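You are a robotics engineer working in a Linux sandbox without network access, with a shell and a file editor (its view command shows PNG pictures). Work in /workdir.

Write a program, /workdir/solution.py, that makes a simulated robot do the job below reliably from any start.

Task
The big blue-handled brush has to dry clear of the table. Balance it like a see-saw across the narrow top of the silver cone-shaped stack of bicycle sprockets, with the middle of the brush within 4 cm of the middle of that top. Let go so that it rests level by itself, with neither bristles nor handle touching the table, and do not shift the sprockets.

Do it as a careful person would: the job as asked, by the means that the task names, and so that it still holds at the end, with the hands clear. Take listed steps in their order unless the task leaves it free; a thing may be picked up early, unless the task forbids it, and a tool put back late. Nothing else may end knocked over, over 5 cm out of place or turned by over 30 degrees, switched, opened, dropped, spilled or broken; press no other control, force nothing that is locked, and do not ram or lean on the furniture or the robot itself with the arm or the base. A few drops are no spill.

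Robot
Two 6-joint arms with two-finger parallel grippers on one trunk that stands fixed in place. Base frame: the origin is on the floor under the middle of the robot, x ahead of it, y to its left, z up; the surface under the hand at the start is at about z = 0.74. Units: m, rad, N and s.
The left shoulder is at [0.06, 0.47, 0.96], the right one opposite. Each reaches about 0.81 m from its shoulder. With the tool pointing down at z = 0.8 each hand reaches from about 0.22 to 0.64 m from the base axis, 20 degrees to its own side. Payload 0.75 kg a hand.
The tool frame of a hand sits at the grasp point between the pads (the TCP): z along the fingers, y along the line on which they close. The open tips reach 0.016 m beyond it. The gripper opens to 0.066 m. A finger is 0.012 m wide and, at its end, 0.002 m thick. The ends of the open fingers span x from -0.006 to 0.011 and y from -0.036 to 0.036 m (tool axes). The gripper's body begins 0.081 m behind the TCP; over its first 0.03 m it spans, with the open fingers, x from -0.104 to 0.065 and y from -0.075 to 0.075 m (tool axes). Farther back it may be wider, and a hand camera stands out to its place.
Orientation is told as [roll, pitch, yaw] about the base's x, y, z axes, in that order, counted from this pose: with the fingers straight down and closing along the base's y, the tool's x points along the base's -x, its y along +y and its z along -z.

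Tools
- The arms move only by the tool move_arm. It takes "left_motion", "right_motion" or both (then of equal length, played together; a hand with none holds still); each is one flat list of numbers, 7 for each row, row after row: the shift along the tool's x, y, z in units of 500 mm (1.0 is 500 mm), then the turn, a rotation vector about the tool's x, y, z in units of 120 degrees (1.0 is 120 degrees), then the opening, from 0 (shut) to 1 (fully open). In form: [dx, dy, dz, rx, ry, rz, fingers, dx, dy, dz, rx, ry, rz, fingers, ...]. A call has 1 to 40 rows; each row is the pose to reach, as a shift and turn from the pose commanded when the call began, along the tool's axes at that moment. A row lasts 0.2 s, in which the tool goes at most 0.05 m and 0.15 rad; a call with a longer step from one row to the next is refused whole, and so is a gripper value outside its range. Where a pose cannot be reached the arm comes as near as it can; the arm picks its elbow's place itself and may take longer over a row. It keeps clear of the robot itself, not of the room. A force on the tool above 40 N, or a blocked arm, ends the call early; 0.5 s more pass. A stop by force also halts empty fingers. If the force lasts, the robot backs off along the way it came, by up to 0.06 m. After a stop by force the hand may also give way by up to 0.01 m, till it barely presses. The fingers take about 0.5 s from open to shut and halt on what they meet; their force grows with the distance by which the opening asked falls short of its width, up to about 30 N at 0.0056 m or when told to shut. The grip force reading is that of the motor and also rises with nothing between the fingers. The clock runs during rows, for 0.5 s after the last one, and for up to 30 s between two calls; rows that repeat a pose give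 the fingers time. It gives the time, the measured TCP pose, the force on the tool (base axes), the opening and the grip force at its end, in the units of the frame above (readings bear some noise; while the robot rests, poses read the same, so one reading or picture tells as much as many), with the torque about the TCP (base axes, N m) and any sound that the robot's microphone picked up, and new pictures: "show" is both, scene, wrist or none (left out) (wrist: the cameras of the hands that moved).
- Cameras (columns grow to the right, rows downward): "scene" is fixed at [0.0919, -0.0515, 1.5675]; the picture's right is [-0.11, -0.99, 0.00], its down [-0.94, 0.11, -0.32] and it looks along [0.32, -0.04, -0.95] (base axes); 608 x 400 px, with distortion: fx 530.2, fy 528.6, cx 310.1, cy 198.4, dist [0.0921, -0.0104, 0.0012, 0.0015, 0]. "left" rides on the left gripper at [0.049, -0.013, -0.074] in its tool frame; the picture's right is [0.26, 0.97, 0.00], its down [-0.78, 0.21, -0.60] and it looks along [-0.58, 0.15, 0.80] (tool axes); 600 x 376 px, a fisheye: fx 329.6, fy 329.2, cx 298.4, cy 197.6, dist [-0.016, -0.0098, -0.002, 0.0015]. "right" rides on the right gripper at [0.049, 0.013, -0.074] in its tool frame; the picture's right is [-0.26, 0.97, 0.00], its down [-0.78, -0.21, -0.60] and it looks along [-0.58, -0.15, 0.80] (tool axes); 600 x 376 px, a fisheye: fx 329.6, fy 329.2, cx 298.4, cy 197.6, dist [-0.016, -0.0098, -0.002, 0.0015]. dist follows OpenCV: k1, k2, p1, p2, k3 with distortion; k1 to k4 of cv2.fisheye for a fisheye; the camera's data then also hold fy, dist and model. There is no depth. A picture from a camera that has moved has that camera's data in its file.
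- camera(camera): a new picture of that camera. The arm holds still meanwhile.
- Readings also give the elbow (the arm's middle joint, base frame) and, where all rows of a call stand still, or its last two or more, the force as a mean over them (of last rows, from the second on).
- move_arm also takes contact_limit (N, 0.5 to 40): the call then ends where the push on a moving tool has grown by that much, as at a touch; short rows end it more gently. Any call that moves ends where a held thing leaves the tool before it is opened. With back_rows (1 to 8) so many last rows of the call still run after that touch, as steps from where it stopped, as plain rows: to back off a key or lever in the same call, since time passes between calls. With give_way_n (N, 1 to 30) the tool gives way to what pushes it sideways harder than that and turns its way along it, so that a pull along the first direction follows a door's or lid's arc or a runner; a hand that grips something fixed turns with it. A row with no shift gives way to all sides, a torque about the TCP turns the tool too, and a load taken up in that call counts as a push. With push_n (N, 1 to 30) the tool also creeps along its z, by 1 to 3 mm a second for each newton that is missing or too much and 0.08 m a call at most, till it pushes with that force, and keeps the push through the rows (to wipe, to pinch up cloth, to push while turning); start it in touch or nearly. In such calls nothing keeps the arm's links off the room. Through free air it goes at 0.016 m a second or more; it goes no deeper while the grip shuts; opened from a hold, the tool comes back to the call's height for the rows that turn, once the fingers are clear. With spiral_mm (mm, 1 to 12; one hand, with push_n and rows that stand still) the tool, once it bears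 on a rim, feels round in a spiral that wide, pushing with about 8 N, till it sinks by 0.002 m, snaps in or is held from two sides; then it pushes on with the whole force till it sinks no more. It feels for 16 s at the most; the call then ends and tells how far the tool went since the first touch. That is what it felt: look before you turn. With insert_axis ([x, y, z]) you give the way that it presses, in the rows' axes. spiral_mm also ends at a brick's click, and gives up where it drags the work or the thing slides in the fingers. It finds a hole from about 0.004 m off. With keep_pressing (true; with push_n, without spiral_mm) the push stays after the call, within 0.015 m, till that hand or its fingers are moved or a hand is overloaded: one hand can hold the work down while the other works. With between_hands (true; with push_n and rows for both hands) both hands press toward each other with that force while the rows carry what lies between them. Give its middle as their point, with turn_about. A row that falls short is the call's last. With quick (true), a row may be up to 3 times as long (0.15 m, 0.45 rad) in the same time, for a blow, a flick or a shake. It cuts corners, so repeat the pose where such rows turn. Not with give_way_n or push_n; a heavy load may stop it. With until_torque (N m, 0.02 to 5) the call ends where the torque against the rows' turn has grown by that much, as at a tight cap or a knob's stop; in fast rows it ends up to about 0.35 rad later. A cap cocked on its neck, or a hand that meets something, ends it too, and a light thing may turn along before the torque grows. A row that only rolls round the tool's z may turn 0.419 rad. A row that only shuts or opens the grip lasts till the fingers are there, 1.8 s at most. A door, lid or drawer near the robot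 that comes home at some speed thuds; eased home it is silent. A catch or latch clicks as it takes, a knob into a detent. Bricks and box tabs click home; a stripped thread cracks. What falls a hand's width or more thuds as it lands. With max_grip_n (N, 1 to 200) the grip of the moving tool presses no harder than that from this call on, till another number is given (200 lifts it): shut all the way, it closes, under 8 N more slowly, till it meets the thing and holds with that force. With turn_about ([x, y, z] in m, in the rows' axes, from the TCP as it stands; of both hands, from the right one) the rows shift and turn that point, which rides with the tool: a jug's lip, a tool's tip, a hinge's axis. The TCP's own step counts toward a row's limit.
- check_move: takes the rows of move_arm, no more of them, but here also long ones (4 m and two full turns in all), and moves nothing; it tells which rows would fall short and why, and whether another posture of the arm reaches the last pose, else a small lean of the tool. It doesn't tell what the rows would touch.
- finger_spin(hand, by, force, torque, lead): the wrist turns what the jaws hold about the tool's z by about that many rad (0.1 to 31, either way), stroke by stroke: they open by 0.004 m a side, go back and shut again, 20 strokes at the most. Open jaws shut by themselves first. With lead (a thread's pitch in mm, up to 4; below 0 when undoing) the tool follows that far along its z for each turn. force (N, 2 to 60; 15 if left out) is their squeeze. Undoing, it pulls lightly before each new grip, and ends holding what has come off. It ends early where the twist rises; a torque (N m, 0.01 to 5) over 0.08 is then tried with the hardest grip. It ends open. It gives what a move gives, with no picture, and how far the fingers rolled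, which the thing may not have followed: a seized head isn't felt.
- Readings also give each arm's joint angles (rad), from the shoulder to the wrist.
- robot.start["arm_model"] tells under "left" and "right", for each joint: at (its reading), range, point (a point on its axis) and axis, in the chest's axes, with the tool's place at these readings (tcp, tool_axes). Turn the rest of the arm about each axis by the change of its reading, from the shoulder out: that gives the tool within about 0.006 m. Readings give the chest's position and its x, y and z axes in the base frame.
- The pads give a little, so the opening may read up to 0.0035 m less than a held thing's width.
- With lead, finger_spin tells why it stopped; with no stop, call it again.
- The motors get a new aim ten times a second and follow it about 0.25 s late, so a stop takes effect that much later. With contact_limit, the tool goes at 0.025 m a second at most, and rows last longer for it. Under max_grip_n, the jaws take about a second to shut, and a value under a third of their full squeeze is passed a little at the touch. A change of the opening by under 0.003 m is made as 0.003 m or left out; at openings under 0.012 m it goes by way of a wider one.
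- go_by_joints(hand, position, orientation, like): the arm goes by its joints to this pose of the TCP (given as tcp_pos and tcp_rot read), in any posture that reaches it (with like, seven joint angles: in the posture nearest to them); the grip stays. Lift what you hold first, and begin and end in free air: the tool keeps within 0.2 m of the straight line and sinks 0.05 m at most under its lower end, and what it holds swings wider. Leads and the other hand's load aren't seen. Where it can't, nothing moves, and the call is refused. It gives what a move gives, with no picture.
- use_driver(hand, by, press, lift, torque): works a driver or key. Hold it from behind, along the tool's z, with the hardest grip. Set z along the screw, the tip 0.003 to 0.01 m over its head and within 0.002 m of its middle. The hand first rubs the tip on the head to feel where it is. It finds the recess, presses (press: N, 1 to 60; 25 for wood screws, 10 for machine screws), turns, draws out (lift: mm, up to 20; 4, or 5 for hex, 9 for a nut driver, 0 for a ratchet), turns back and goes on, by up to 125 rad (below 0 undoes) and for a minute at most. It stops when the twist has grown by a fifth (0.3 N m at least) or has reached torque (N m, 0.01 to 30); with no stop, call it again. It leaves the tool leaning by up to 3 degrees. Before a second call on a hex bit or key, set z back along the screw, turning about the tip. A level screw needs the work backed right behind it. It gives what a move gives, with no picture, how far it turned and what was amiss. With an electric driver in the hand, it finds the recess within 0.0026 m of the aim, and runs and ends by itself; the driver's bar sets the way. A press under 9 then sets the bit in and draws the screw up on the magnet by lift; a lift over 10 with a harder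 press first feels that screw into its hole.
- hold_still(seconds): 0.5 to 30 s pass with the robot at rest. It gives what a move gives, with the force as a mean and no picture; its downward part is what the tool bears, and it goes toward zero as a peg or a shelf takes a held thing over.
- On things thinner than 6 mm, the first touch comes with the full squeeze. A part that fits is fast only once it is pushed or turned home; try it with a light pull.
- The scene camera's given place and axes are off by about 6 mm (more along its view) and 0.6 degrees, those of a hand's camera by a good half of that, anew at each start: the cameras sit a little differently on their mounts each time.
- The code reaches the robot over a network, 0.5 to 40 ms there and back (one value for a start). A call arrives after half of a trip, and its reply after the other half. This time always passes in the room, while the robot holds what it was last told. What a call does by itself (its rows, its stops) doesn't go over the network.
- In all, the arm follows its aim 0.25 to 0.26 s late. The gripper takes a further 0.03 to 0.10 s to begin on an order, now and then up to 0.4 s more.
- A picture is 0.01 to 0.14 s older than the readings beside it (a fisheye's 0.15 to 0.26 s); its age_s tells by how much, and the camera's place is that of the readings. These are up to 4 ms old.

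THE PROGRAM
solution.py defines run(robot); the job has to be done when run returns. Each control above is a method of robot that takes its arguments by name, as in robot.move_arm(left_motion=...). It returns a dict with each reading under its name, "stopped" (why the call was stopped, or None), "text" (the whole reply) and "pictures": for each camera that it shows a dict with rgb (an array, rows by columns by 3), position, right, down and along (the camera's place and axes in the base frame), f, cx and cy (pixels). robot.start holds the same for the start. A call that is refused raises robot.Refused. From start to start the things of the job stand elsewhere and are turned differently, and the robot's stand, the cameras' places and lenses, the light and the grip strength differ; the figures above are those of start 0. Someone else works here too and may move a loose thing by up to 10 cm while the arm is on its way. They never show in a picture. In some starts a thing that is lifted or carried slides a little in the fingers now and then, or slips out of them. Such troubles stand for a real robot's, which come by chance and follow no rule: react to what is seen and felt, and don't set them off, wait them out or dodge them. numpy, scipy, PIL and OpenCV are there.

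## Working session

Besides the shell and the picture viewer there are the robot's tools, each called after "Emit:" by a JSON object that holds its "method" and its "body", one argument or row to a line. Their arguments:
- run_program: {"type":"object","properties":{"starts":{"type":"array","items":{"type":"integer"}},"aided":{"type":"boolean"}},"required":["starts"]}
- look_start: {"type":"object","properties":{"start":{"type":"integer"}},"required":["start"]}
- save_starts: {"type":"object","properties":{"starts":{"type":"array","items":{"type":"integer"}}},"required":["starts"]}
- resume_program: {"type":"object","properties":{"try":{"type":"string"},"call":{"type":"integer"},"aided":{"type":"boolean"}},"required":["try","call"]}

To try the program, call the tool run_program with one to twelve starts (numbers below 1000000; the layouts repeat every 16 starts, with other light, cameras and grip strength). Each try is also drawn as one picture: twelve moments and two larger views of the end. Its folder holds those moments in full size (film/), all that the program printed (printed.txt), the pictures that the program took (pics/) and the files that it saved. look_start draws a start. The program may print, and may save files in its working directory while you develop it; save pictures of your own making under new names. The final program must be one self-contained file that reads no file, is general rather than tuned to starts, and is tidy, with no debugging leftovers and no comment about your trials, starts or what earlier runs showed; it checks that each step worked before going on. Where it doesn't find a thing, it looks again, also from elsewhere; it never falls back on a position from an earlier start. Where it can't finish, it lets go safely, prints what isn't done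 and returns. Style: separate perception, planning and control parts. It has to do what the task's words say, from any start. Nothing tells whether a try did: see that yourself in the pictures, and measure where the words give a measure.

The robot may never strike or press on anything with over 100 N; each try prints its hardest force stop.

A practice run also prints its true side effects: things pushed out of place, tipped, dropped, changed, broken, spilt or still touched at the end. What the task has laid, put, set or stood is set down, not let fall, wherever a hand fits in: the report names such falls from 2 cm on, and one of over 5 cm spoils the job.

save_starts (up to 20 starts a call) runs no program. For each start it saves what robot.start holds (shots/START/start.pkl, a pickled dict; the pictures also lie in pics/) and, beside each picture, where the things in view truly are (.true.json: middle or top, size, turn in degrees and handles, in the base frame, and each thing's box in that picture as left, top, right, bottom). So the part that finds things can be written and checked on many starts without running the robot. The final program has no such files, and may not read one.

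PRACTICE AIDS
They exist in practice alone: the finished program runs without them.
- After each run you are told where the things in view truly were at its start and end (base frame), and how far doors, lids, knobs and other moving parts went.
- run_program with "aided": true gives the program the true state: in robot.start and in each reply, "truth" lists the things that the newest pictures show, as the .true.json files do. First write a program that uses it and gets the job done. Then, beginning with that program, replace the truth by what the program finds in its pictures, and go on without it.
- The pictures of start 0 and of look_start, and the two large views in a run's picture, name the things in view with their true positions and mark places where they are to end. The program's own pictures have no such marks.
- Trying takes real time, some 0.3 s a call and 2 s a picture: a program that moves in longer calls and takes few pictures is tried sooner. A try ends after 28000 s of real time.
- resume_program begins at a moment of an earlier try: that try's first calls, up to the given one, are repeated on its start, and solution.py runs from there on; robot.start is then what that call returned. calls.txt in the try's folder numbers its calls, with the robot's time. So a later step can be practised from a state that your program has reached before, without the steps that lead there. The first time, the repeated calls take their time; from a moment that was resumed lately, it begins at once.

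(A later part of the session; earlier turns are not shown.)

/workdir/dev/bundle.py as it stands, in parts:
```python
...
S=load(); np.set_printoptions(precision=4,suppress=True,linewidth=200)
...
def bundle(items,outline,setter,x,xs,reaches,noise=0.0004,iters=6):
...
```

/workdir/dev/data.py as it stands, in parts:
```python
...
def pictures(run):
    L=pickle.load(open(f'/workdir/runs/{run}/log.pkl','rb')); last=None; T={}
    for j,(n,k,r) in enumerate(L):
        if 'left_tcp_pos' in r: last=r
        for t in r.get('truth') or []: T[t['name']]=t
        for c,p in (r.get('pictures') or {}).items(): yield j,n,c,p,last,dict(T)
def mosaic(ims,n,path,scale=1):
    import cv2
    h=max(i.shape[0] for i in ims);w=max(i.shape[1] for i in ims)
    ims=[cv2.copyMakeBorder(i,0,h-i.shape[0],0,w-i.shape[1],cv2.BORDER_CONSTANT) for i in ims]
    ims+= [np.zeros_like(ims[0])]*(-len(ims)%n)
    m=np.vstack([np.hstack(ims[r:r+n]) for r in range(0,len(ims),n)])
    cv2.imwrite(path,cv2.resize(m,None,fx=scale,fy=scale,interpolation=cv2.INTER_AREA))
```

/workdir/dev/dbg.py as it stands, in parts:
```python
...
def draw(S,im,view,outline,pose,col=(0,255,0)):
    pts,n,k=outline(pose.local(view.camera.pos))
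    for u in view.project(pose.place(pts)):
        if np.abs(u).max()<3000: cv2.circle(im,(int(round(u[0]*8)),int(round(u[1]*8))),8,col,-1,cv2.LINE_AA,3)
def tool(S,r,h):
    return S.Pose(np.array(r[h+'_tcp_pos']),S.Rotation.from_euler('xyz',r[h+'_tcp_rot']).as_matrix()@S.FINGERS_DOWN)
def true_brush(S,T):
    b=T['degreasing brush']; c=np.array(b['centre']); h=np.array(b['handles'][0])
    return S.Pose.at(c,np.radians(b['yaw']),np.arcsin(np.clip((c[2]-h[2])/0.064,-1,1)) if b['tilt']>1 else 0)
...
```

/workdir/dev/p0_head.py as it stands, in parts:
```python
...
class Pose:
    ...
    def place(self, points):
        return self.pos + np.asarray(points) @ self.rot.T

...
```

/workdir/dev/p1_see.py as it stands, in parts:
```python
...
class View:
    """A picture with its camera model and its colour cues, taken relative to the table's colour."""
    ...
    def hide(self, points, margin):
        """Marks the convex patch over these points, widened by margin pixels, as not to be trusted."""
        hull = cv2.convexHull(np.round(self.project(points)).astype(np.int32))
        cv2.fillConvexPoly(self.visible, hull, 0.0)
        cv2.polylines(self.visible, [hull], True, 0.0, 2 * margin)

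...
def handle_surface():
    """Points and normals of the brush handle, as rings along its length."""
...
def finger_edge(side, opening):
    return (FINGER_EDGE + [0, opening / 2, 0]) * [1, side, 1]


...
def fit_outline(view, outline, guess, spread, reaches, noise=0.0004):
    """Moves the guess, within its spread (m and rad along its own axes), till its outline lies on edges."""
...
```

```bash
cd /workdir/dev; cat ctl.py; echo ------; cat data.py; echo ------; cat dbg.py; echo ------; cat bundle.py; echo -----; cat e5.py
```

```text
import numpy as np, pickle, time, cv2
from scipy.spatial.transform import Rotation
DOWN=np.diag([-1.,1,-1])
LOG=[]
def turn(v): return cv2.Rodrigues(np.asarray(v,float))[0]
def turn_vector(R): return Rotation.from_matrix(R).as_rotvec()
def hand_rot(yaw,tilt=0): return turn([0,0,yaw])@turn([0,-tilt,0])@DOWN
def wrap(a): return (a+np.pi)%(2*np.pi)-np.pi
class Kinematics:
    JOINTS=[0,1,3,4,5,6]
    def __init__(s,start,h):
        m=start['arm_model'][h]; c=np.array(start['chest position']); J=s.JOINTS
        s.at=np.array(m['at'])[J]; s.range=np.array(m['range'])[J]
        s.points=np.array(m['point'])[J]+c; a=np.array(m['axis'])[J]; s.axes=a/np.linalg.norm(a,axis=1)[:,None]
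        s.tcp=np.array(m['tcp'])+c; s.R=Rotation.from_matrix(np.array(m['tool_axes']).T).as_matrix(); s.shoulder=s.points[1]
    def forward(s,q):
        R=np.eye(3); t=np.zeros(3); P=[];A=[]
        for j in range(6):
            P.append(R@s.points[j]+t); A.append(R@s.axes[j])
            Rj=turn(s.axes[j]*(q[j]-s.at[j])); t=R@(s.points[j]-Rj@s.points[j])+t; R=R@Rj
        p=R@s.tcp+t; A=np.array(A)
        return p,R@s.R,np.vstack([np.cross(A,p-np.array(P)).T,A.T])
    def inverse(s,p,R,q):
        q=np.array(q,float)
        for i in range(30):
            p1,R1,J=s.forward(q); e=np.r_[p-p1,turn_vector(R@R1.T)]
            if np.abs(e).max()<1e-5: break
            d=np.linalg.solve(J.T@J+1e-5*np.eye(6),J.T@e); q+=d*min(1,0.3/np.abs(d).max())
        return q
class Arm:
    def __init__(s,rb,h):
        s.rb=rb; s.h=h; s.kin=Kinematics(rb.r.start,h); s.opening=1.
        s.cmd=s.q+s.friction(s.q)[0]
    @property
    def q(s): return np.array(s.rb.last[s.h+'_joint angles'])[Kinematics.JOINTS]
    @property
    def pos(s): return np.array(s.rb.last[s.h+'_tcp_pos'])
    @property
    def rot(s): return Rotation.from_euler('xyz',s.rb.last[s.h+'_tcp_rot']).as_matrix()@DOWN
    def azimuth(s,p): d=p-s.kin.shoulder; return np.arctan2(d[1],d[0])
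    def yaw(s):
        y=s.rot[:,1]; a=s.azimuth(s.pos); return a+wrap(np.arctan2(-y[0],y[1])-a)
    def friction(s,q):
        p,R,_=s.kin.forward(q); r=np.linalg.norm((p-0.1*R[:,2]-s.kin.shoulder)[:2])
        sag=np.radians([0,-0.9-3.1*(r-0.33),-0.4,0,0,0]); band=np.radians([0.17,0.95+1.8*(r-0.33),0.36,0.16,0.24,0.2])
        return sag,0.9*band
    def step(s,p,R,yaw=None,v=0.02,w=0.12,hold=0,tag='',**k):
        p=np.array(p,float); p0,Rc=s.pos,s.rot; q0=s.q
        pf,Rf,_=s.kin.forward(q0)
        y=R[:,1]; a=s.azimuth(p); y1=a+wrap(np.arctan2(-y[0],y[1])-a); dy=y1-s.yaw()
        rest=turn_vector((turn([0,0,dy])@Rc).T@R)
        n=int(max(1,np.ceil(np.linalg.norm(p-p0)/v),np.ceil((abs(dy)+np.linalg.norm(rest))/w)))
        sag,band=s.friction(q0); state=np.clip((s.cmd-q0-sag)/band,-1,1); q=q0; cmds=[]
        for i in range(1,n+1):
            f=i/n; qn=s.kin.inverse(pf+(p-p0)*f,turn([0,0,dy*f])@Rc@turn(rest*f)@Rc.T@Rf,q)
            state=np.clip(state+(qn-q)/np.radians(0.08),-1,1); sag,band=s.friction(qn); cmds.append(qn+sag+band*state); last=qn-q; q=qn
        pc,Rcm,_=s.kin.forward(s.cmd); rows=[]; prev=np.zeros(6)
        for c in cmds:
            pk,Rk,_=s.kin.forward(c); rows.append((pk,Rk))
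        dense=[]; pp,Rp=pc,Rcm
        for pk,Rk in rows:
            rv=turn_vector(Rp.T@Rk); m=int(max(1,np.ceil(np.linalg.norm(pk-pp)/0.045),np.ceil(np.linalg.norm(rv)/0.14)))
            dense+=[(pp+(pk-pp)*j/m,Rp@turn(rv*j/m)) for j in range(1,m+1)]; pp,Rp=pk,Rk
        dense+=[dense[-1]]*hold
        show=k.pop('show',None)
        while dense:
            part,dense=dense[:20],dense[20:]
            flat=[float(x) for pk,Rk in part for x in [*(Rcm.T@(pk-pc)/0.5),*(turn_vector(Rcm.T@Rk)/np.radians(120)),s.opening]]
            kk=dict(k)
            if show and not dense: kk['show']=show
            r=s.rb.call('move_arm',tag,**{s.h+'_motion':flat},**kk); pc,Rcm=part[-1]
            if r['stopped']: break
        q1=s.q; sag,band=s.friction(q1); moved=np.abs(q1-q0)>np.radians(0.4)
        s.cmd=np.where(moved,q1+sag+band*state,np.clip(cmds[-1],q1+sag-band,q1+sag+band))
        print(tag,s.h,'t',r['t'],'err',np.round((s.pos-p)*1000,1),np.round(np.degrees(turn_vector(s.rot@R.T)),1),'F',r[s.h+'_force'],'w',r[s.h+'_gripper_width'],'stop',r['stopped'])
        return r
    def go(s,p,R,tol=0.002,n=3,**k):
        for i in range(n):
            r=s.step(p,R,**k)
            if np.linalg.norm(s.pos-p)<tol: break
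        return r
    def grip(s,o,tag='grip'):
        s.opening=o; return s.rb.call('move_arm',tag,**{s.h+'_motion':[0,0,0,0,0,0,float(o)]*4})
class Rb:
    def __init__(s,robot):
        s.r=robot; s.last=robot.start; LOG.append(('start',{},robot.start)); s.truth={}; s.upd(robot.start)
    def upd(s,r):
        for t in r.get('truth',[]) or []: s.truth[t['name']]=t
    def call(s,name,tag='',**k):
        r=getattr(s.r,name)(**k); LOG.append((name+':'+tag,k,r))
        if 'left_tcp_pos' in r: s.last=r
        s.upd(r)
        return r
    def pic(s,c,tag=''): return s.call('camera',tag,camera=c)
    def brush(s):
        b=s.truth['degreasing brush']; c=np.array(b['centre']); a=np.radians(b['yaw']); u=np.array([np.cos(a),np.sin(a),0]); n=np.array([-u[1],u[0],0]); d=np.array(s.truth['freewheel']['centre'])-c
        print('   brush',b['centre'],b['yaw'],'tilt',b['tilt'],b['foot_top_z'],'handle dz',round(b['handles'][0][2]-c[2],3),'ring at',round(d@u*1000,1),round(d@n*1000,1)); return c,a,u,n
def save(): pickle.dump(LOG,open('log.pkl','wb'))
------
import pickle,json,glob,numpy as np
def starts(ids=None):
    for i in (ids if ids is not None else sorted(int(p.split('/')[-1]) for p in glob.glob('/workdir/shots/*'))):
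        d=pickle.load(open(f'/workdir/shots/{i}/start.pkl','rb')); T={}
        for c in ['scene','left','right']:
            for t in json.load(open(f'/workdir/shots/{i}/pics/000_{c}.true.json'))['things']: T[t['name']]=t
        yield i,d,T
def pictures(run):
    L=pickle.load(open(f'/workdir/runs/{run}/log.pkl','rb')); last=None; T={}
    for j,(n,k,r) in enumerate(L):
        if 'left_tcp_pos' in r: last=r
        for t in r.get('truth') or []: T[t['name']]=t
        for c,p in (r.get('pictures') or {}).items(): yield j,n,c,p,last,dict(T)
def mosaic(ims,n,path,scale=1):
    import cv2
    h=max(i.shape[0] for i in ims);w=max(i.shape[1] for i in ims)
    ims=[cv2.copyMakeBorder(i,0,h-i.shape[0],0,w-i.shape[1],cv2.BORDER_CONSTANT) for i in ims]
    ims+= [np.zeros_like(ims[0])]*(-len(ims)%n)
    m=np.vstack([np.hstack(ims[r:r+n]) for r in range(0,len(ims),n)])
    cv2.imwrite(path,cv2.resize(m,None,fx=scale,fy=scale,interpolation=cv2.INTER_AREA))
------
import numpy as np, cv2, types, sys
def load(files=('p0_head','p1_see')):
    m=types.ModuleType('sol'); sys.modules['sol']=m
    exec(compile(''.join(open(f'/workdir/dev/{f}.py').read() for f in files),'sol','exec'),m.__dict__); return m
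def draw(S,im,view,outline,pose,col=(0,255,0)):
    pts,n,k=outline(pose.local(view.camera.pos))
    for u in view.project(pose.place(pts)):
        if np.abs(u).max()<3000: cv2.circle(im,(int(round(u[0]*8)),int(round(u[1]*8))),8,col,-1,cv2.LINE_AA,3)
def tool(S,r,h):
    return S.Pose(np.array(r[h+'_tcp_pos']),S.Rotation.from_euler('xyz',r[h+'_tcp_rot']).as_matrix()@S.FINGERS_DOWN)
def true_brush(S,T):
    b=T['degreasing brush']; c=np.array(b['centre']); h=np.array(b['handles'][0])
    return S.Pose.at(c,np.radians(b['yaw']),np.arcsin(np.clip((c[2]-h[2])/0.064,-1,1)) if b['tilt']>1 else 0)
def true_stack(S,T):
    f=T['freewheel']; return S.Pose.at([*f['centre'][:2],f['foot_top_z'][1]])
------
import sys; sys.path.insert(0,'/workdir/dev')
from data import *; from dbg import *
from scipy.spatial import cKDTree
S=load(); np.set_printoptions(precision=4,suppress=True,linewidth=200)
def model(v,outline,pose):
    pts,o,k=outline(pose.local(v.camera.pos)); px=v.project(pose.place(pts)); return px,S.unit(v.project(pose.place(pts+1e-4*o))-px),k
def bundle(items,outline,setter,x,xs,reaches,noise=0.0004,iters=6):
    # items: (view, prior pose, spread)
    x0=x.copy(); setter(x); ch=[]
    for v,g,sp in items:
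        f=S.fit_outline(v,outline,g,sp,reaches,noise); r=g.inverse()@f.pose; ch.append(np.r_[r.pos,S.turn_vector(r.rot)])
    P=lambda g,c:g@S.Pose(c[:3],S.turn(c[3:]))
    for it in range(iters):
        setter(x); meas=[]
        for (v,g,sp),c in zip(items,ch):
            px,n,k=model(v,outline,P(g,c)); sc=v.focal[0]/np.linalg.norm(g.pos-v.camera.pos)
            off,ok,_=v.find_edges(px,n,k,max(3,round((0.005 if it<3 else 0.003)*sc))); meas.append(((px+off[:,None]*n)[ok],k[ok],0.4+noise*sc))
        def res(i,c):
            v,g,sp=items[i]; px,n,k=model(v,outline,P(g,c)); E,ke,sg=meas[i]
            j=cKDTree(np.c_[px,k*1000]).query(np.c_[E,ke*1000])[1]; return np.sum((E-px[j])*n[j],1)/sg
        N=len(items); m=len(x); r0=[res(i,ch[i]) for i in range(N)]
        Jp=[np.stack([(res(i,ch[i]+d)-res(i,ch[i]-d))/(2*d.sum()) for d in np.diag([3e-4]*3+[3e-3]*3)],1) for i in range(N)]
        Js=[[] for i in range(N)]
        for d in np.eye(m)*3e-4:
            setter(x+d); a=[res(i,ch[i]) for i in range(N)]; setter(x-d)
            for i in range(N): Js[i].append((a[i]-res(i,ch[i]))/6e-4)
        H=np.zeros((m+6*N,)*2); b=np.zeros(m+6*N); H[:m,:m]=np.diag(1/xs**2); b[:m]=-(x-x0)/xs**2
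        for i in range(N):
            J=np.c_[np.array(Js[i]).T,Jp[i]]; w=1/(1+(r0[i]/(3 if it<3 else 1.5))**2)/2; idx=np.r_[:m,m+6*i:m+6*i+6]
            H[np.ix_(idx,idx)]+=J.T*w@J; b[idx]-=J.T*w@r0[i]
            sp=np.array(items[i][2]); H[idx[m:],idx[m:]]+=1/sp**2; b[idx[m:]]-=ch[i]/sp**2
        d=np.linalg.solve(H,b); x=x+d[:m]; ch=[c+d[m+6*i:m+6*i+6] for i,c in enumerate(ch)]
        print(it,np.median(np.abs(np.concatenate(r0))).round(3),x)
    setter(x); return x,ch
def fingers():
    items=[(S.View(d['pictures'][h]),tool(S,d,h),[.002]*3+[.003]*3) for i,d,T in starts() for h in ['left','right']]
    def setter(x): S.FINGER_EDGE=np.array([[x[0],x[1],-0.02],[x[2],x[3],0.016],[x[4],x[5],0.016],[x[6],x[7],-0.02]])
    x,ch=bundle(items,S.fingertip_outline,setter,np.array([-.02,.002,-.006,.002,.006,.003,.014,.02]),np.full(8,.005),[.008,.008,.005,.003])
    ch=np.array(ch); print(ch[:,:3].std(0),ch[:,:3].mean(0)); print(S.FINGER_EDGE)
if __name__=='__main__': fingers()
-----
import io,contextlib
def run(robot):
    rb=Rb(robot)
    try: main(rb)
    finally: save()
def quiet(f,*a,**k):
    with contextlib.redirect_stdout(io.StringIO()): return f(*a,**k)
def main(rb):
    L=Arm(rb,'left'); A=Arm(rb,'right')
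    quiet(L.go,[0.3,0.35,0.98],hand_rot(0),n=1,v=0.03,tag='park')
    rb.pic('scene'); c,yaw,u,n=rb.brush(); F=np.array(rb.truth['freewheel']['centre'])
    first=F[1]>0
    flip=np.pi if first else 0
    R=hand_rot(yaw+flip); ah=u*(-1 if flip else 1)
    p=c+0.028*u-0.09*ah; p[2]=0.87; quiet(A.go,p,R,v=0.03); rb.pic('right','far')
    p=c+0.028*u; p[2]=0.79; quiet(A.go,p,R,n=2); rb.pic('right','near')
    p[2]=0.758; quiet(A.go,p,R,v=0.008,n=2); rb.pic('right','open')
    r=A.grip(0); rb.pic('right','shut'); c,yaw,u,n=rb.brush(); print('w',r['right_gripper_width'])
    z0=A.pos[2]; quiet(A.go,A.pos+[0,0,0.06],R,n=1)
    R=hand_rot(A.azimuth(F)+(0 if first else 0.9)); q=F.copy(); q[2]=z0+0.06; quiet(A.go,q,R)
    for s in ([0.012,0.004,-0.001,-0.005,-0.009,-0.013,-0.017] if first else [0.015,0.022,0.026,0.03,0.034,0.038,0.042]):
        rb.pic('right','hover'); c,yaw,u,n=quiet(rb.brush)
        d=F-c-s*u; d[2]=0
        quiet(A.go,A.pos+d,R); rb.pic('right','hover'); c,yaw,u,n=quiet(rb.brush)
        d=F-c-s*u; d[2]=0.7825-c[2]
        quiet(A.go,A.pos+d,R,v=0.005,n=2); rb.pic('right','low'); c,yaw,u,n=rb.brush()
        A.grip(1); rb.call('hold_still',seconds=2); rb.pic('right','free'); print('RELEASED',s); c,yaw,u,n=rb.brush()
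        if rb.truth['degreasing brush']['tilt']>10: break
        A.grip(0)
        quiet(A.go,A.pos+[0,0,0.015],R,n=1)
    A.grip(1); quiet(A.go,A.pos+[0,0,0.08],R,tag='up');rb.pic('right','after')
    quiet(A.go,A.pos+R[:,0]*0.08,R,tag='up');rb.pic('right','after')
    quiet(A.go,[0.3,-0.4,0.95],hand_rot(0),n=1,v=0.03); rb.pic('scene','after')
```

```bash
cd /workdir/dev; sed -i 's/^FINGER_EDGE = .*/FINGER_EDGE = np.array([[-0.011, 0.0018, -0.02], [0.0016, -0.0012, 0.016],\n                        [0.0081, 0.0007, 0.016], [0.0154, 0.0161, -0.02]])/' p0_head.py
cat > fitshape.py <<'E'
from bundle import *
RUNS=['002_start0','004_start2','005_start3','005_start11','006_start11','006_start15']
for r in RUNS:
    print(r,[(j,n.split(':')[-1],c) for j,n,c,p,last,T in pictures(r)])
E
python3 fitshape.py
```

```text
002_start0 [(0, 'start', 'scene'), (0, 'start', 'right'), (0, 'start', 'left'), (4, 'look', 'scene'), (4, 'look', 'right'), (6, 'look', 'scene'), (6, 'look', 'right'), (8, 'look', 'scene'), (8, 'look', 'right'), (10, 'look', 'scene'), (10, 'look', 'right'), (12, 'look', 'scene'), (12, 'look', 'right'), (13, 'touch', 'right'), (14, 'up', 'right'), (15, 'close', 'scene'), (15, 'close', 'right'), (17, 'lift', 'scene'), (17, 'lift', 'right'), (20, 'over', 'scene'), (20, 'over', 'right'), (22, 'over', 'scene'), (22, 'over', 'right'), (23, 'down', 'scene'), (23, 'down', 'right'), (24, 'down', 'scene'), (24, 'down', 'right'), (25, 'open', 'scene'), (25, 'open', 'right'), (26, 'up', 'scene'), (26, 'up', 'right')]
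004_start2 [(0, 'start', 'scene'), (0, 'start', 'right'), (0, 'start', 'left'), (4, 'top', 'right'), (8, 'top2', 'right'), (10, 'side', 'right'), (13, 'cone', 'right'), (15, 'cone2', 'right'), (24, '', 'right'), (26, '', 'right'), (30, '', 'right'), (33, '', 'right'), (36, '', 'right'), (39, '', 'right'), (44, '', 'right'), (46, '', 'right'), (49, '', 'right'), (52, '', 'right'), (57, '', 'right'), (60, '', 'right'), (62, '', 'right'), (65, '', 'right'), (69, '', 'right'), (72, '', 'right'), (74, '', 'right'), (77, '', 'right'), (81, '', 'right'), (85, '', 'right'), (88, '', 'right'), (91, '', 'right'), (96, '', 'right'), (100, '', 'right'), (103, '', 'right'), (106, '', 'right'), (109, '', 'right'), (112, '', 'right'), (114, '', 'right'), (117, '', 'right'), (122, '', 'right'), (125, '', 'right'), (127, '', 'right'), (130, '', 'right'), (135, '', 'right')]
005_start3 [(0, 'start', 'scene'), (0, 'start', 'right'), (0, 'start', 'left'), (2, '', 'scene'), (6, 'open', 'right'), (8, 'shut', 'right'), (11, 'up', 'right'), (15, '', 'right'), (18, 'open', 'right'), (20, 'shut', 'right'), (23, 'up', 'right'), (27, '', 'right'), (31, 'open', 'right'), (33, 'shut', 'right'), (36, 'up', 'right'), (40, '', 'right'), (45, 'open', 'right'), (47, 'shut', 'right'), (50, 'up', 'right'), (54, '', 'right'), (58, 'open', 'right'), (60, 'shut', 'right'), (63, 'up', 'right'), (67, '', 'right'), (72, 'open', 'right'), (74, 'shut', 'right'), (77, 'up', 'right'), (81, '', 'right'), (86, 'open', 'right'), (88, 'shut', 'right'), (91, 'up', 'right'), (95, '', 'right'), (99, 'open', 'right'), (101, 'shut', 'right'), (104, 'up', 'right'), (108, '', 'right'), (112, 'open', 'right'), (114, 'shut', 'right'), (117, 'up', 'right'), (121, '', 'right'), (126, 'open', 'right'), (128, 'shut', 'right'), (131,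 'up', 'right'), (135, '', 'right')]
005_start11 [(0, 'start', 'scene'), (0, 'start', 'right'), (0, 'start', 'left'), (2, '', 'scene'), (7, 'open', 'right'), (9, 'shut', 'right'), (12, 'up', 'right'), (16, '', 'right'), (21, 'open', 'right'), (23, 'shut', 'right'), (26, 'up', 'right'), (30, '', 'right'), (35, 'open', 'right'), (37, 'shut', 'right'), (40, 'up', 'right'), (44, '', 'right'), (47, 'open', 'right'), (49, 'shut', 'right'), (52, 'up', 'right'), (56, '', 'right'), (60, 'open', 'right'), (62, 'shut', 'right'), (65, 'up', 'right'), (69, '', 'right'), (73, 'open', 'right'), (75, 'shut', 'right'), (78, 'up', 'right'), (82, '', 'right'), (86, 'open', 'right'), (88, 'shut', 'right'), (91, 'up', 'right'), (95, '', 'right'), (100, 'open', 'right'), (102, 'shut', 'right'), (105, 'up', 'right'), (109, '', 'right'), (113, 'open', 'right'), (115, 'shut', 'right'), (118, 'up', 'right'), (122, '', 'right'), (127, 'open', 'right'), (129, 'shut', 'right'), (132, 'up', 'right'), (136, '', 'right')]
006_start11 [(0, 'start', 'scene'), (0, 'start', 'right'), (0, 'start', 'left'), (2, '', 'scene'), (5, 'far', 'right'), (8, 'near', 'right'), (10, 'open', 'right'), (12, 'shut', 'right'), (16, 'hover', 'right'), (19, 'hover', 'right'), (21, 'low', 'right'), (24, 'free', 'right'), (27, 'hover', 'right'), (29, 'hover', 'right'), (31, 'low', 'right'), (34, 'free', 'right'), (37, 'hover', 'right'), (39, 'hover', 'right'), (41, 'low', 'right'), (44, 'free', 'right'), (47, 'hover', 'right'), (50, 'hover', 'right'), (52, 'low', 'right'), (55, 'free', 'right'), (58, 'hover', 'right'), (61, 'hover', 'right'), (63, 'low', 'right'), (66, 'free', 'right'), (69, 'hover', 'right'), (72, 'hover', 'right'), (74, 'low', 'right'), (77, 'free', 'right'), (80, 'hover', 'right'), (83, 'hover', 'right'), (85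, 'low', 'right'), (88, 'free', 'right'), (95, 'after', 'right'), (98, 'after', 'right'), (100, 'after', 'scene')]
006_start15 [(0, 'start', 'scene'), (0, 'start', 'right'), (0, 'start', 'left'), (2, '', 'scene'), (6, 'far', 'right'), (9, 'near', 'right'), (11, 'open', 'right'), (13, 'shut', 'right'), (17, 'hover', 'right'), (19, 'hover', 'right'), (21, 'low', 'right'), (24, 'free', 'right'), (27, 'hover', 'right'), (29, 'hover', 'right'), (32, 'low', 'right'), (35, 'free', 'right'), (38, 'hover', 'right'), (42, 'hover', 'right'), (44, 'low', 'right'), (47, 'free', 'right'), (50, 'hover', 'right'), (53, 'hover', 'right'), (55, 'low', 'right'), (58, 'free', 'right'), (61, 'hover', 'right'), (64, 'hover', 'right'), (67, 'low', 'right'), (70, 'free', 'right'), (73, 'after', 'right'), (76, 'after', 'right'), (78, 'after', 'scene')]
```

```bash
cd /workdir/dev; cat > fitshape.py <<'E'
from bundle import *
SEL={'002_start0':[4,6,8,10],'004_start2':[4,8,10],'005_start3':[6,15,27,40],'005_start11':[7,16,30,44,56],'006_start11':[5,8,10,95,98],'006_start15':[6,9,11,73,76]}
def hide_fingers(v,t,w):
    for side in (1,-1):
        e=S.finger_edge(side,w); far=e[[0,3]]+(e[[0,3]]-e[[1,2]])*0.9
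        v.hide(t.place(np.r_[e,far]),6)
items=[]
for r,js in SEL.items():
    for j,n,c,p,last,T in pictures(r):
        if j in js and c=='right':
            v=S.View(p); hide_fingers(v,tool(S,last,'right'),last['right_gripper_width']); items.append((v,true_brush(S,T),[.01,.01,.008,.06,.06,.06],p))
def show(poses,path):
    ims=[]
    for (v,g,sp,p),q in zip(items,poses):
        im=cv2.cvtColor(p['rgb'],cv2.COLOR_RGB2BGR).copy(); im[v.visible<0.5,2]=90; draw(S,im,v,S.brush_outline,q); ims.append(im)
    mosaic(ims[:12],3,path+'a.png'); mosaic(ims[12:24],3,path+'b.png')
if __name__=='__main__':
    show([S.fit_outline(v,S.brush_outline,g,sp,[.02,.012,.008,.004,.003]).pose for v,g,sp,p in items],'/workdir/pics/shape')
E
python3 fitshape.py
```

```text
(no output)
```

View /workdir/pics/shapea.png

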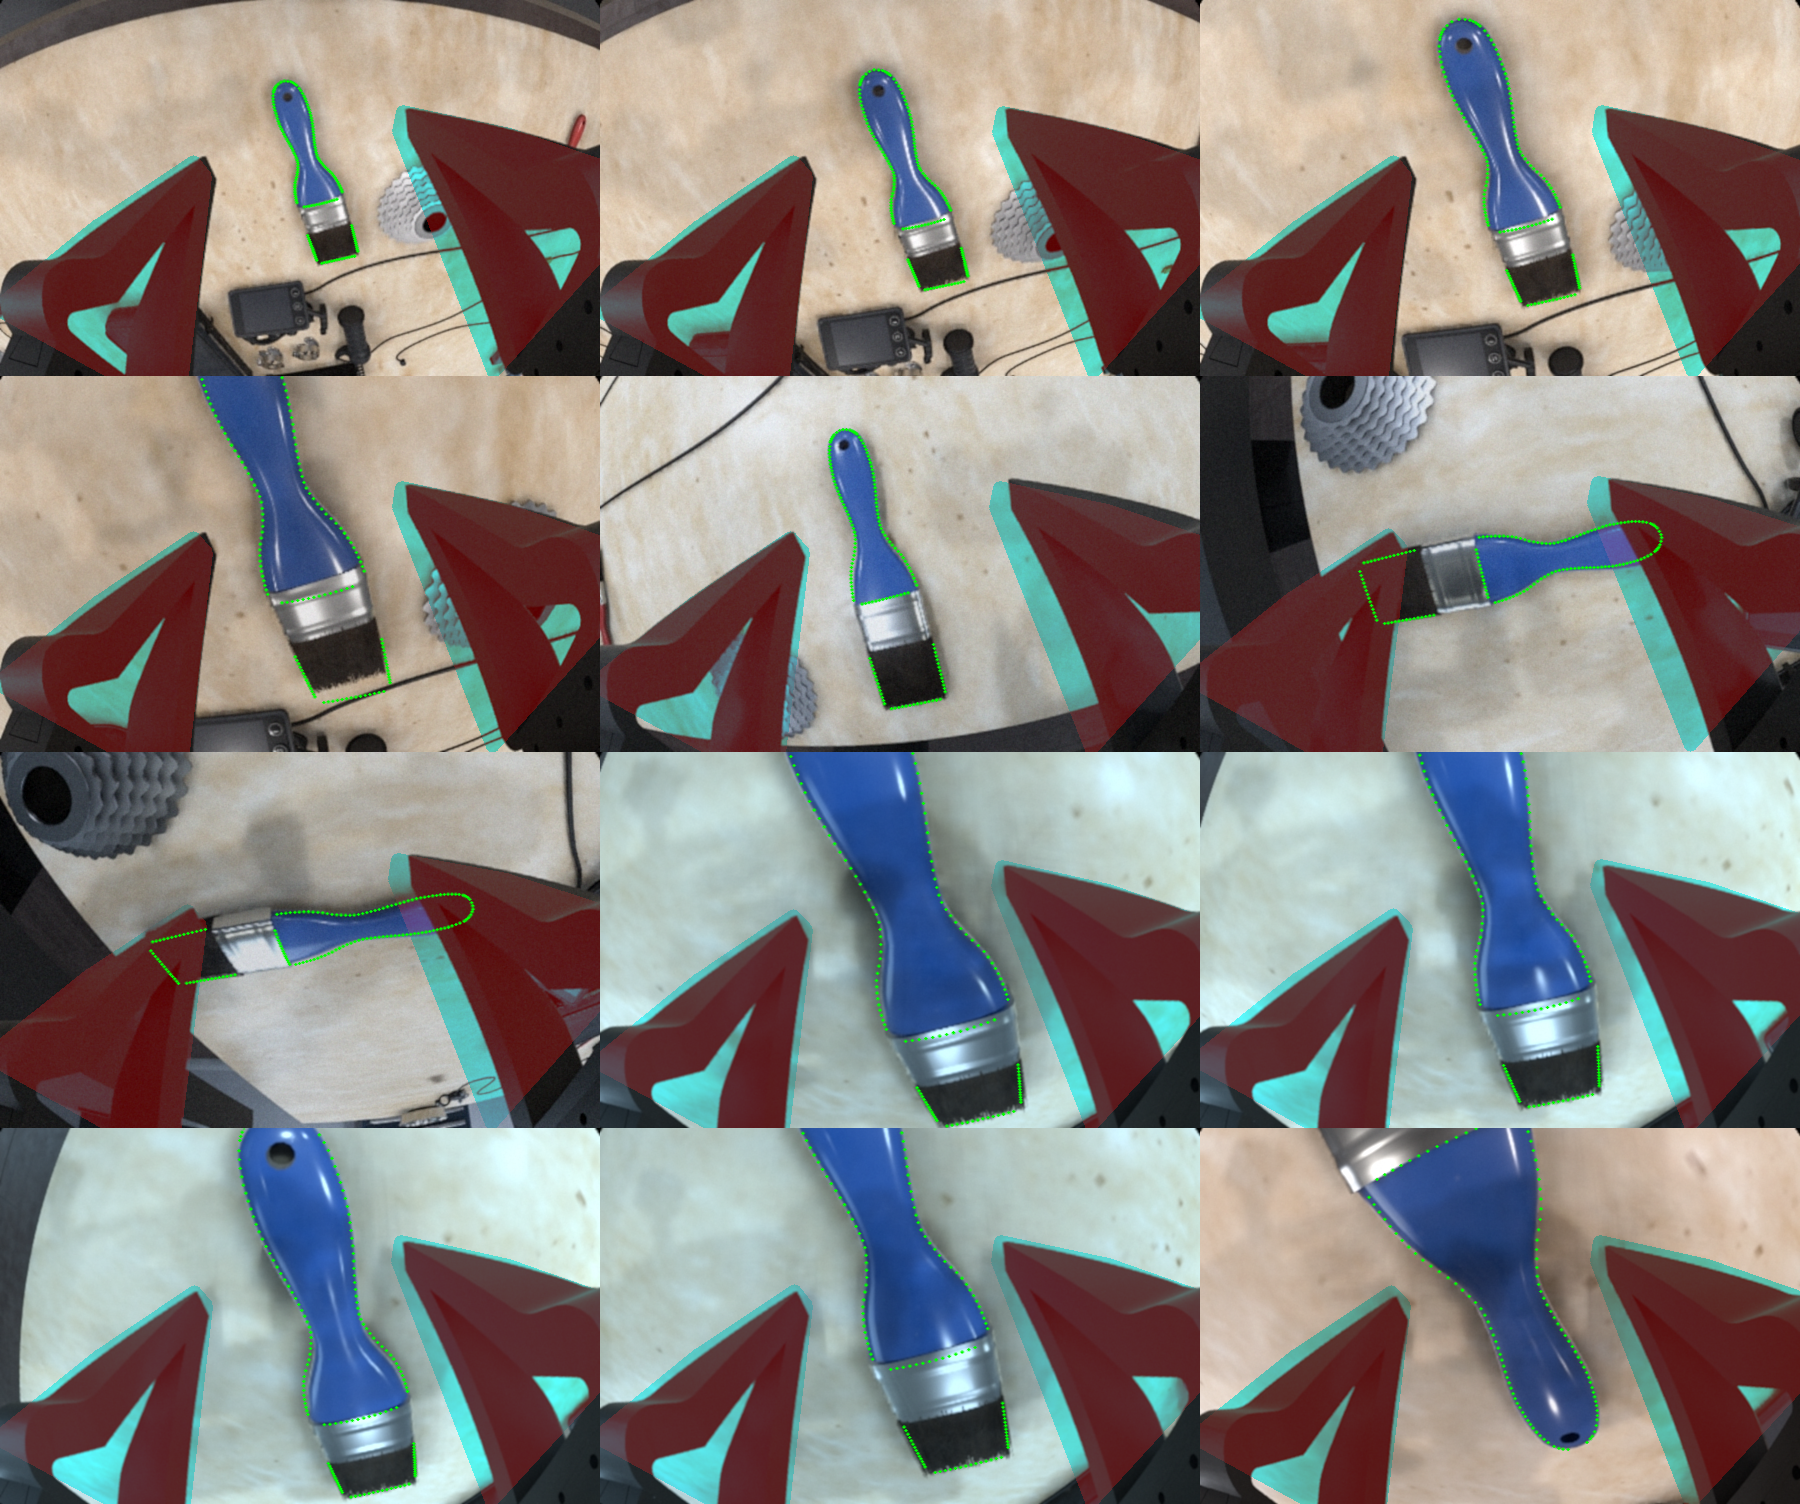

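```bash
cd /workdir/dev; cat > fitshape2.py <<'E'
from fitshape import *
S.HANDLE_X=np.array(S.HANDLE_X)
def setter(x):
    S.HANDLE_HALF_WIDTH=np.r_[0.0005,x[:11]]; S.HANDLE_HALF_THICKNESS=x[11]; S.FERRULE_X=x[12]; S.FERRULE_TOP=x[13]
    S.BRISTLE_X=(0.058,x[14]); S.BRISTLE_HALF_WIDTH=x[15]; S.BRISTLE_TOP=x[16]; S.HANDLE_SURFACE=S.handle_surface()
x=np.r_[S.HANDLE_HALF_WIDTH[1:],0.0065,0.016,0.007,0.108,0.025,0.003]
xs=np.r_[[0.003]*11,0.002,0.004,0.002,0.001,0.0005,0.002]
its=[i[:3] for i in items]
for k in range(2):
    x,ch=bundle(its,S.brush_outline,setter,x,xs,[.02,.012,.008,.004,.003],iters=5)
print(np.array(ch).mean(0),np.array(ch).std(0))
F=[S.fit_outline(v,S.brush_outline,g,sp,[.02,.012,.008,.004,.003]) for v,g,sp,p in items]
print([round(f.support,2) for f in F])
show([f.pose for f in F],'/workdir/pics/shape')
E
time python3 fitshape2.py
```

```text
0 0.478 [0.0077 0.0124 0.0144 0.0148 0.013  0.0107 0.0094 0.0117 0.0172 0.0213 0.0238 0.0065 0.0158 0.0064 0.1075 0.0255 0.0029]
1 0.24 [0.0078 0.0125 0.0144 0.0148 0.0131 0.0107 0.0094 0.0116 0.017  0.0212 0.0238 0.0067 0.0159 0.0063 0.108  0.0255 0.0021]
2 0.23 [0.0078 0.0125 0.0144 0.0148 0.0131 0.0107 0.0095 0.0116 0.0169 0.0212 0.0238 0.0066 0.016  0.0062 0.1083 0.0255 0.002 ]
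3 0.216 [0.0077 0.0124 0.0143 0.0148 0.0131 0.0107 0.0094 0.0116 0.0169 0.0212 0.0238 0.0067 0.016  0.0064 0.1084 0.0256 0.0021]
4 0.214 [0.0076 0.0124 0.0143 0.0147 0.0131 0.0107 0.0094 0.0116 0.017  0.0212 0.0238 0.0066 0.0159 0.0064 0.1085 0.0256 0.0019]
0 0.211 [0.0077 0.0124 0.0143 0.0148 0.0131 0.0108 0.0094 0.0115 0.0168 0.0211 0.0237 0.0066 0.0163 0.0064 0.1083 0.0256 0.0024]
1 0.213 [0.0076 0.0124 0.0143 0.0148 0.0132 0.0108 0.0095 0.0114 0.0167 0.0211 0.0237 0.0065 0.0164 0.0063 0.1086 0.0256 0.0022]
2 0.211 [0.0076 0.0124 0.0144 0.0148 0.0132 0.0108 0.0095 0.0114 0.0167 0.021  0.0237 0.0064 0.0165 0.0063 0.1086 0.0256 0.0022]
3 0.202 [0.0076 0.0124 0.0144 0.0148 0.0132 0.0108 0.0095 0.0114 0.0167 0.0211 0.0237 0.0065 0.0166 0.0064 0.1088 0.0256 0.0021]
4 0.195 [0.0076 0.0125 0.0144 0.0148 0.0132 0.0108 0.0095 0.0114 0.0167 0.0211 0.0237 0.0064 0.0166 0.0064 0.1088 0.0256 0.0022]
[-0.0043 -0.0041  0.0044 -0.017   0.0055  0.0644] [0.0044 0.0066 0.0047 0.0341 0.037  0.0561]
[np.float64(0.84), np.float64(0.84), np.float64(0.63), np.float64(0.59), np.float64(0.9), np.float64(0.94), np.float64(0.74), np.float64(0.86), np.float64(0.87), np.float64(0.91), np.float64(0.92), np.float64(0.76), np.float64(0.85), np.float64(0.86), np.float64(0.8), np.float64(0.84), np.float64(0.27), np.float64(0.92), np.float64(0.86), np.float64(0.96), np.float64(0.82), np.float64(0.88), np.float64(0.96), np.float64(0.84), np.float64(0.86), np.float64(0.93)]
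real	0m9.152s
user	0m9.131s
sys	0m0.228s
```

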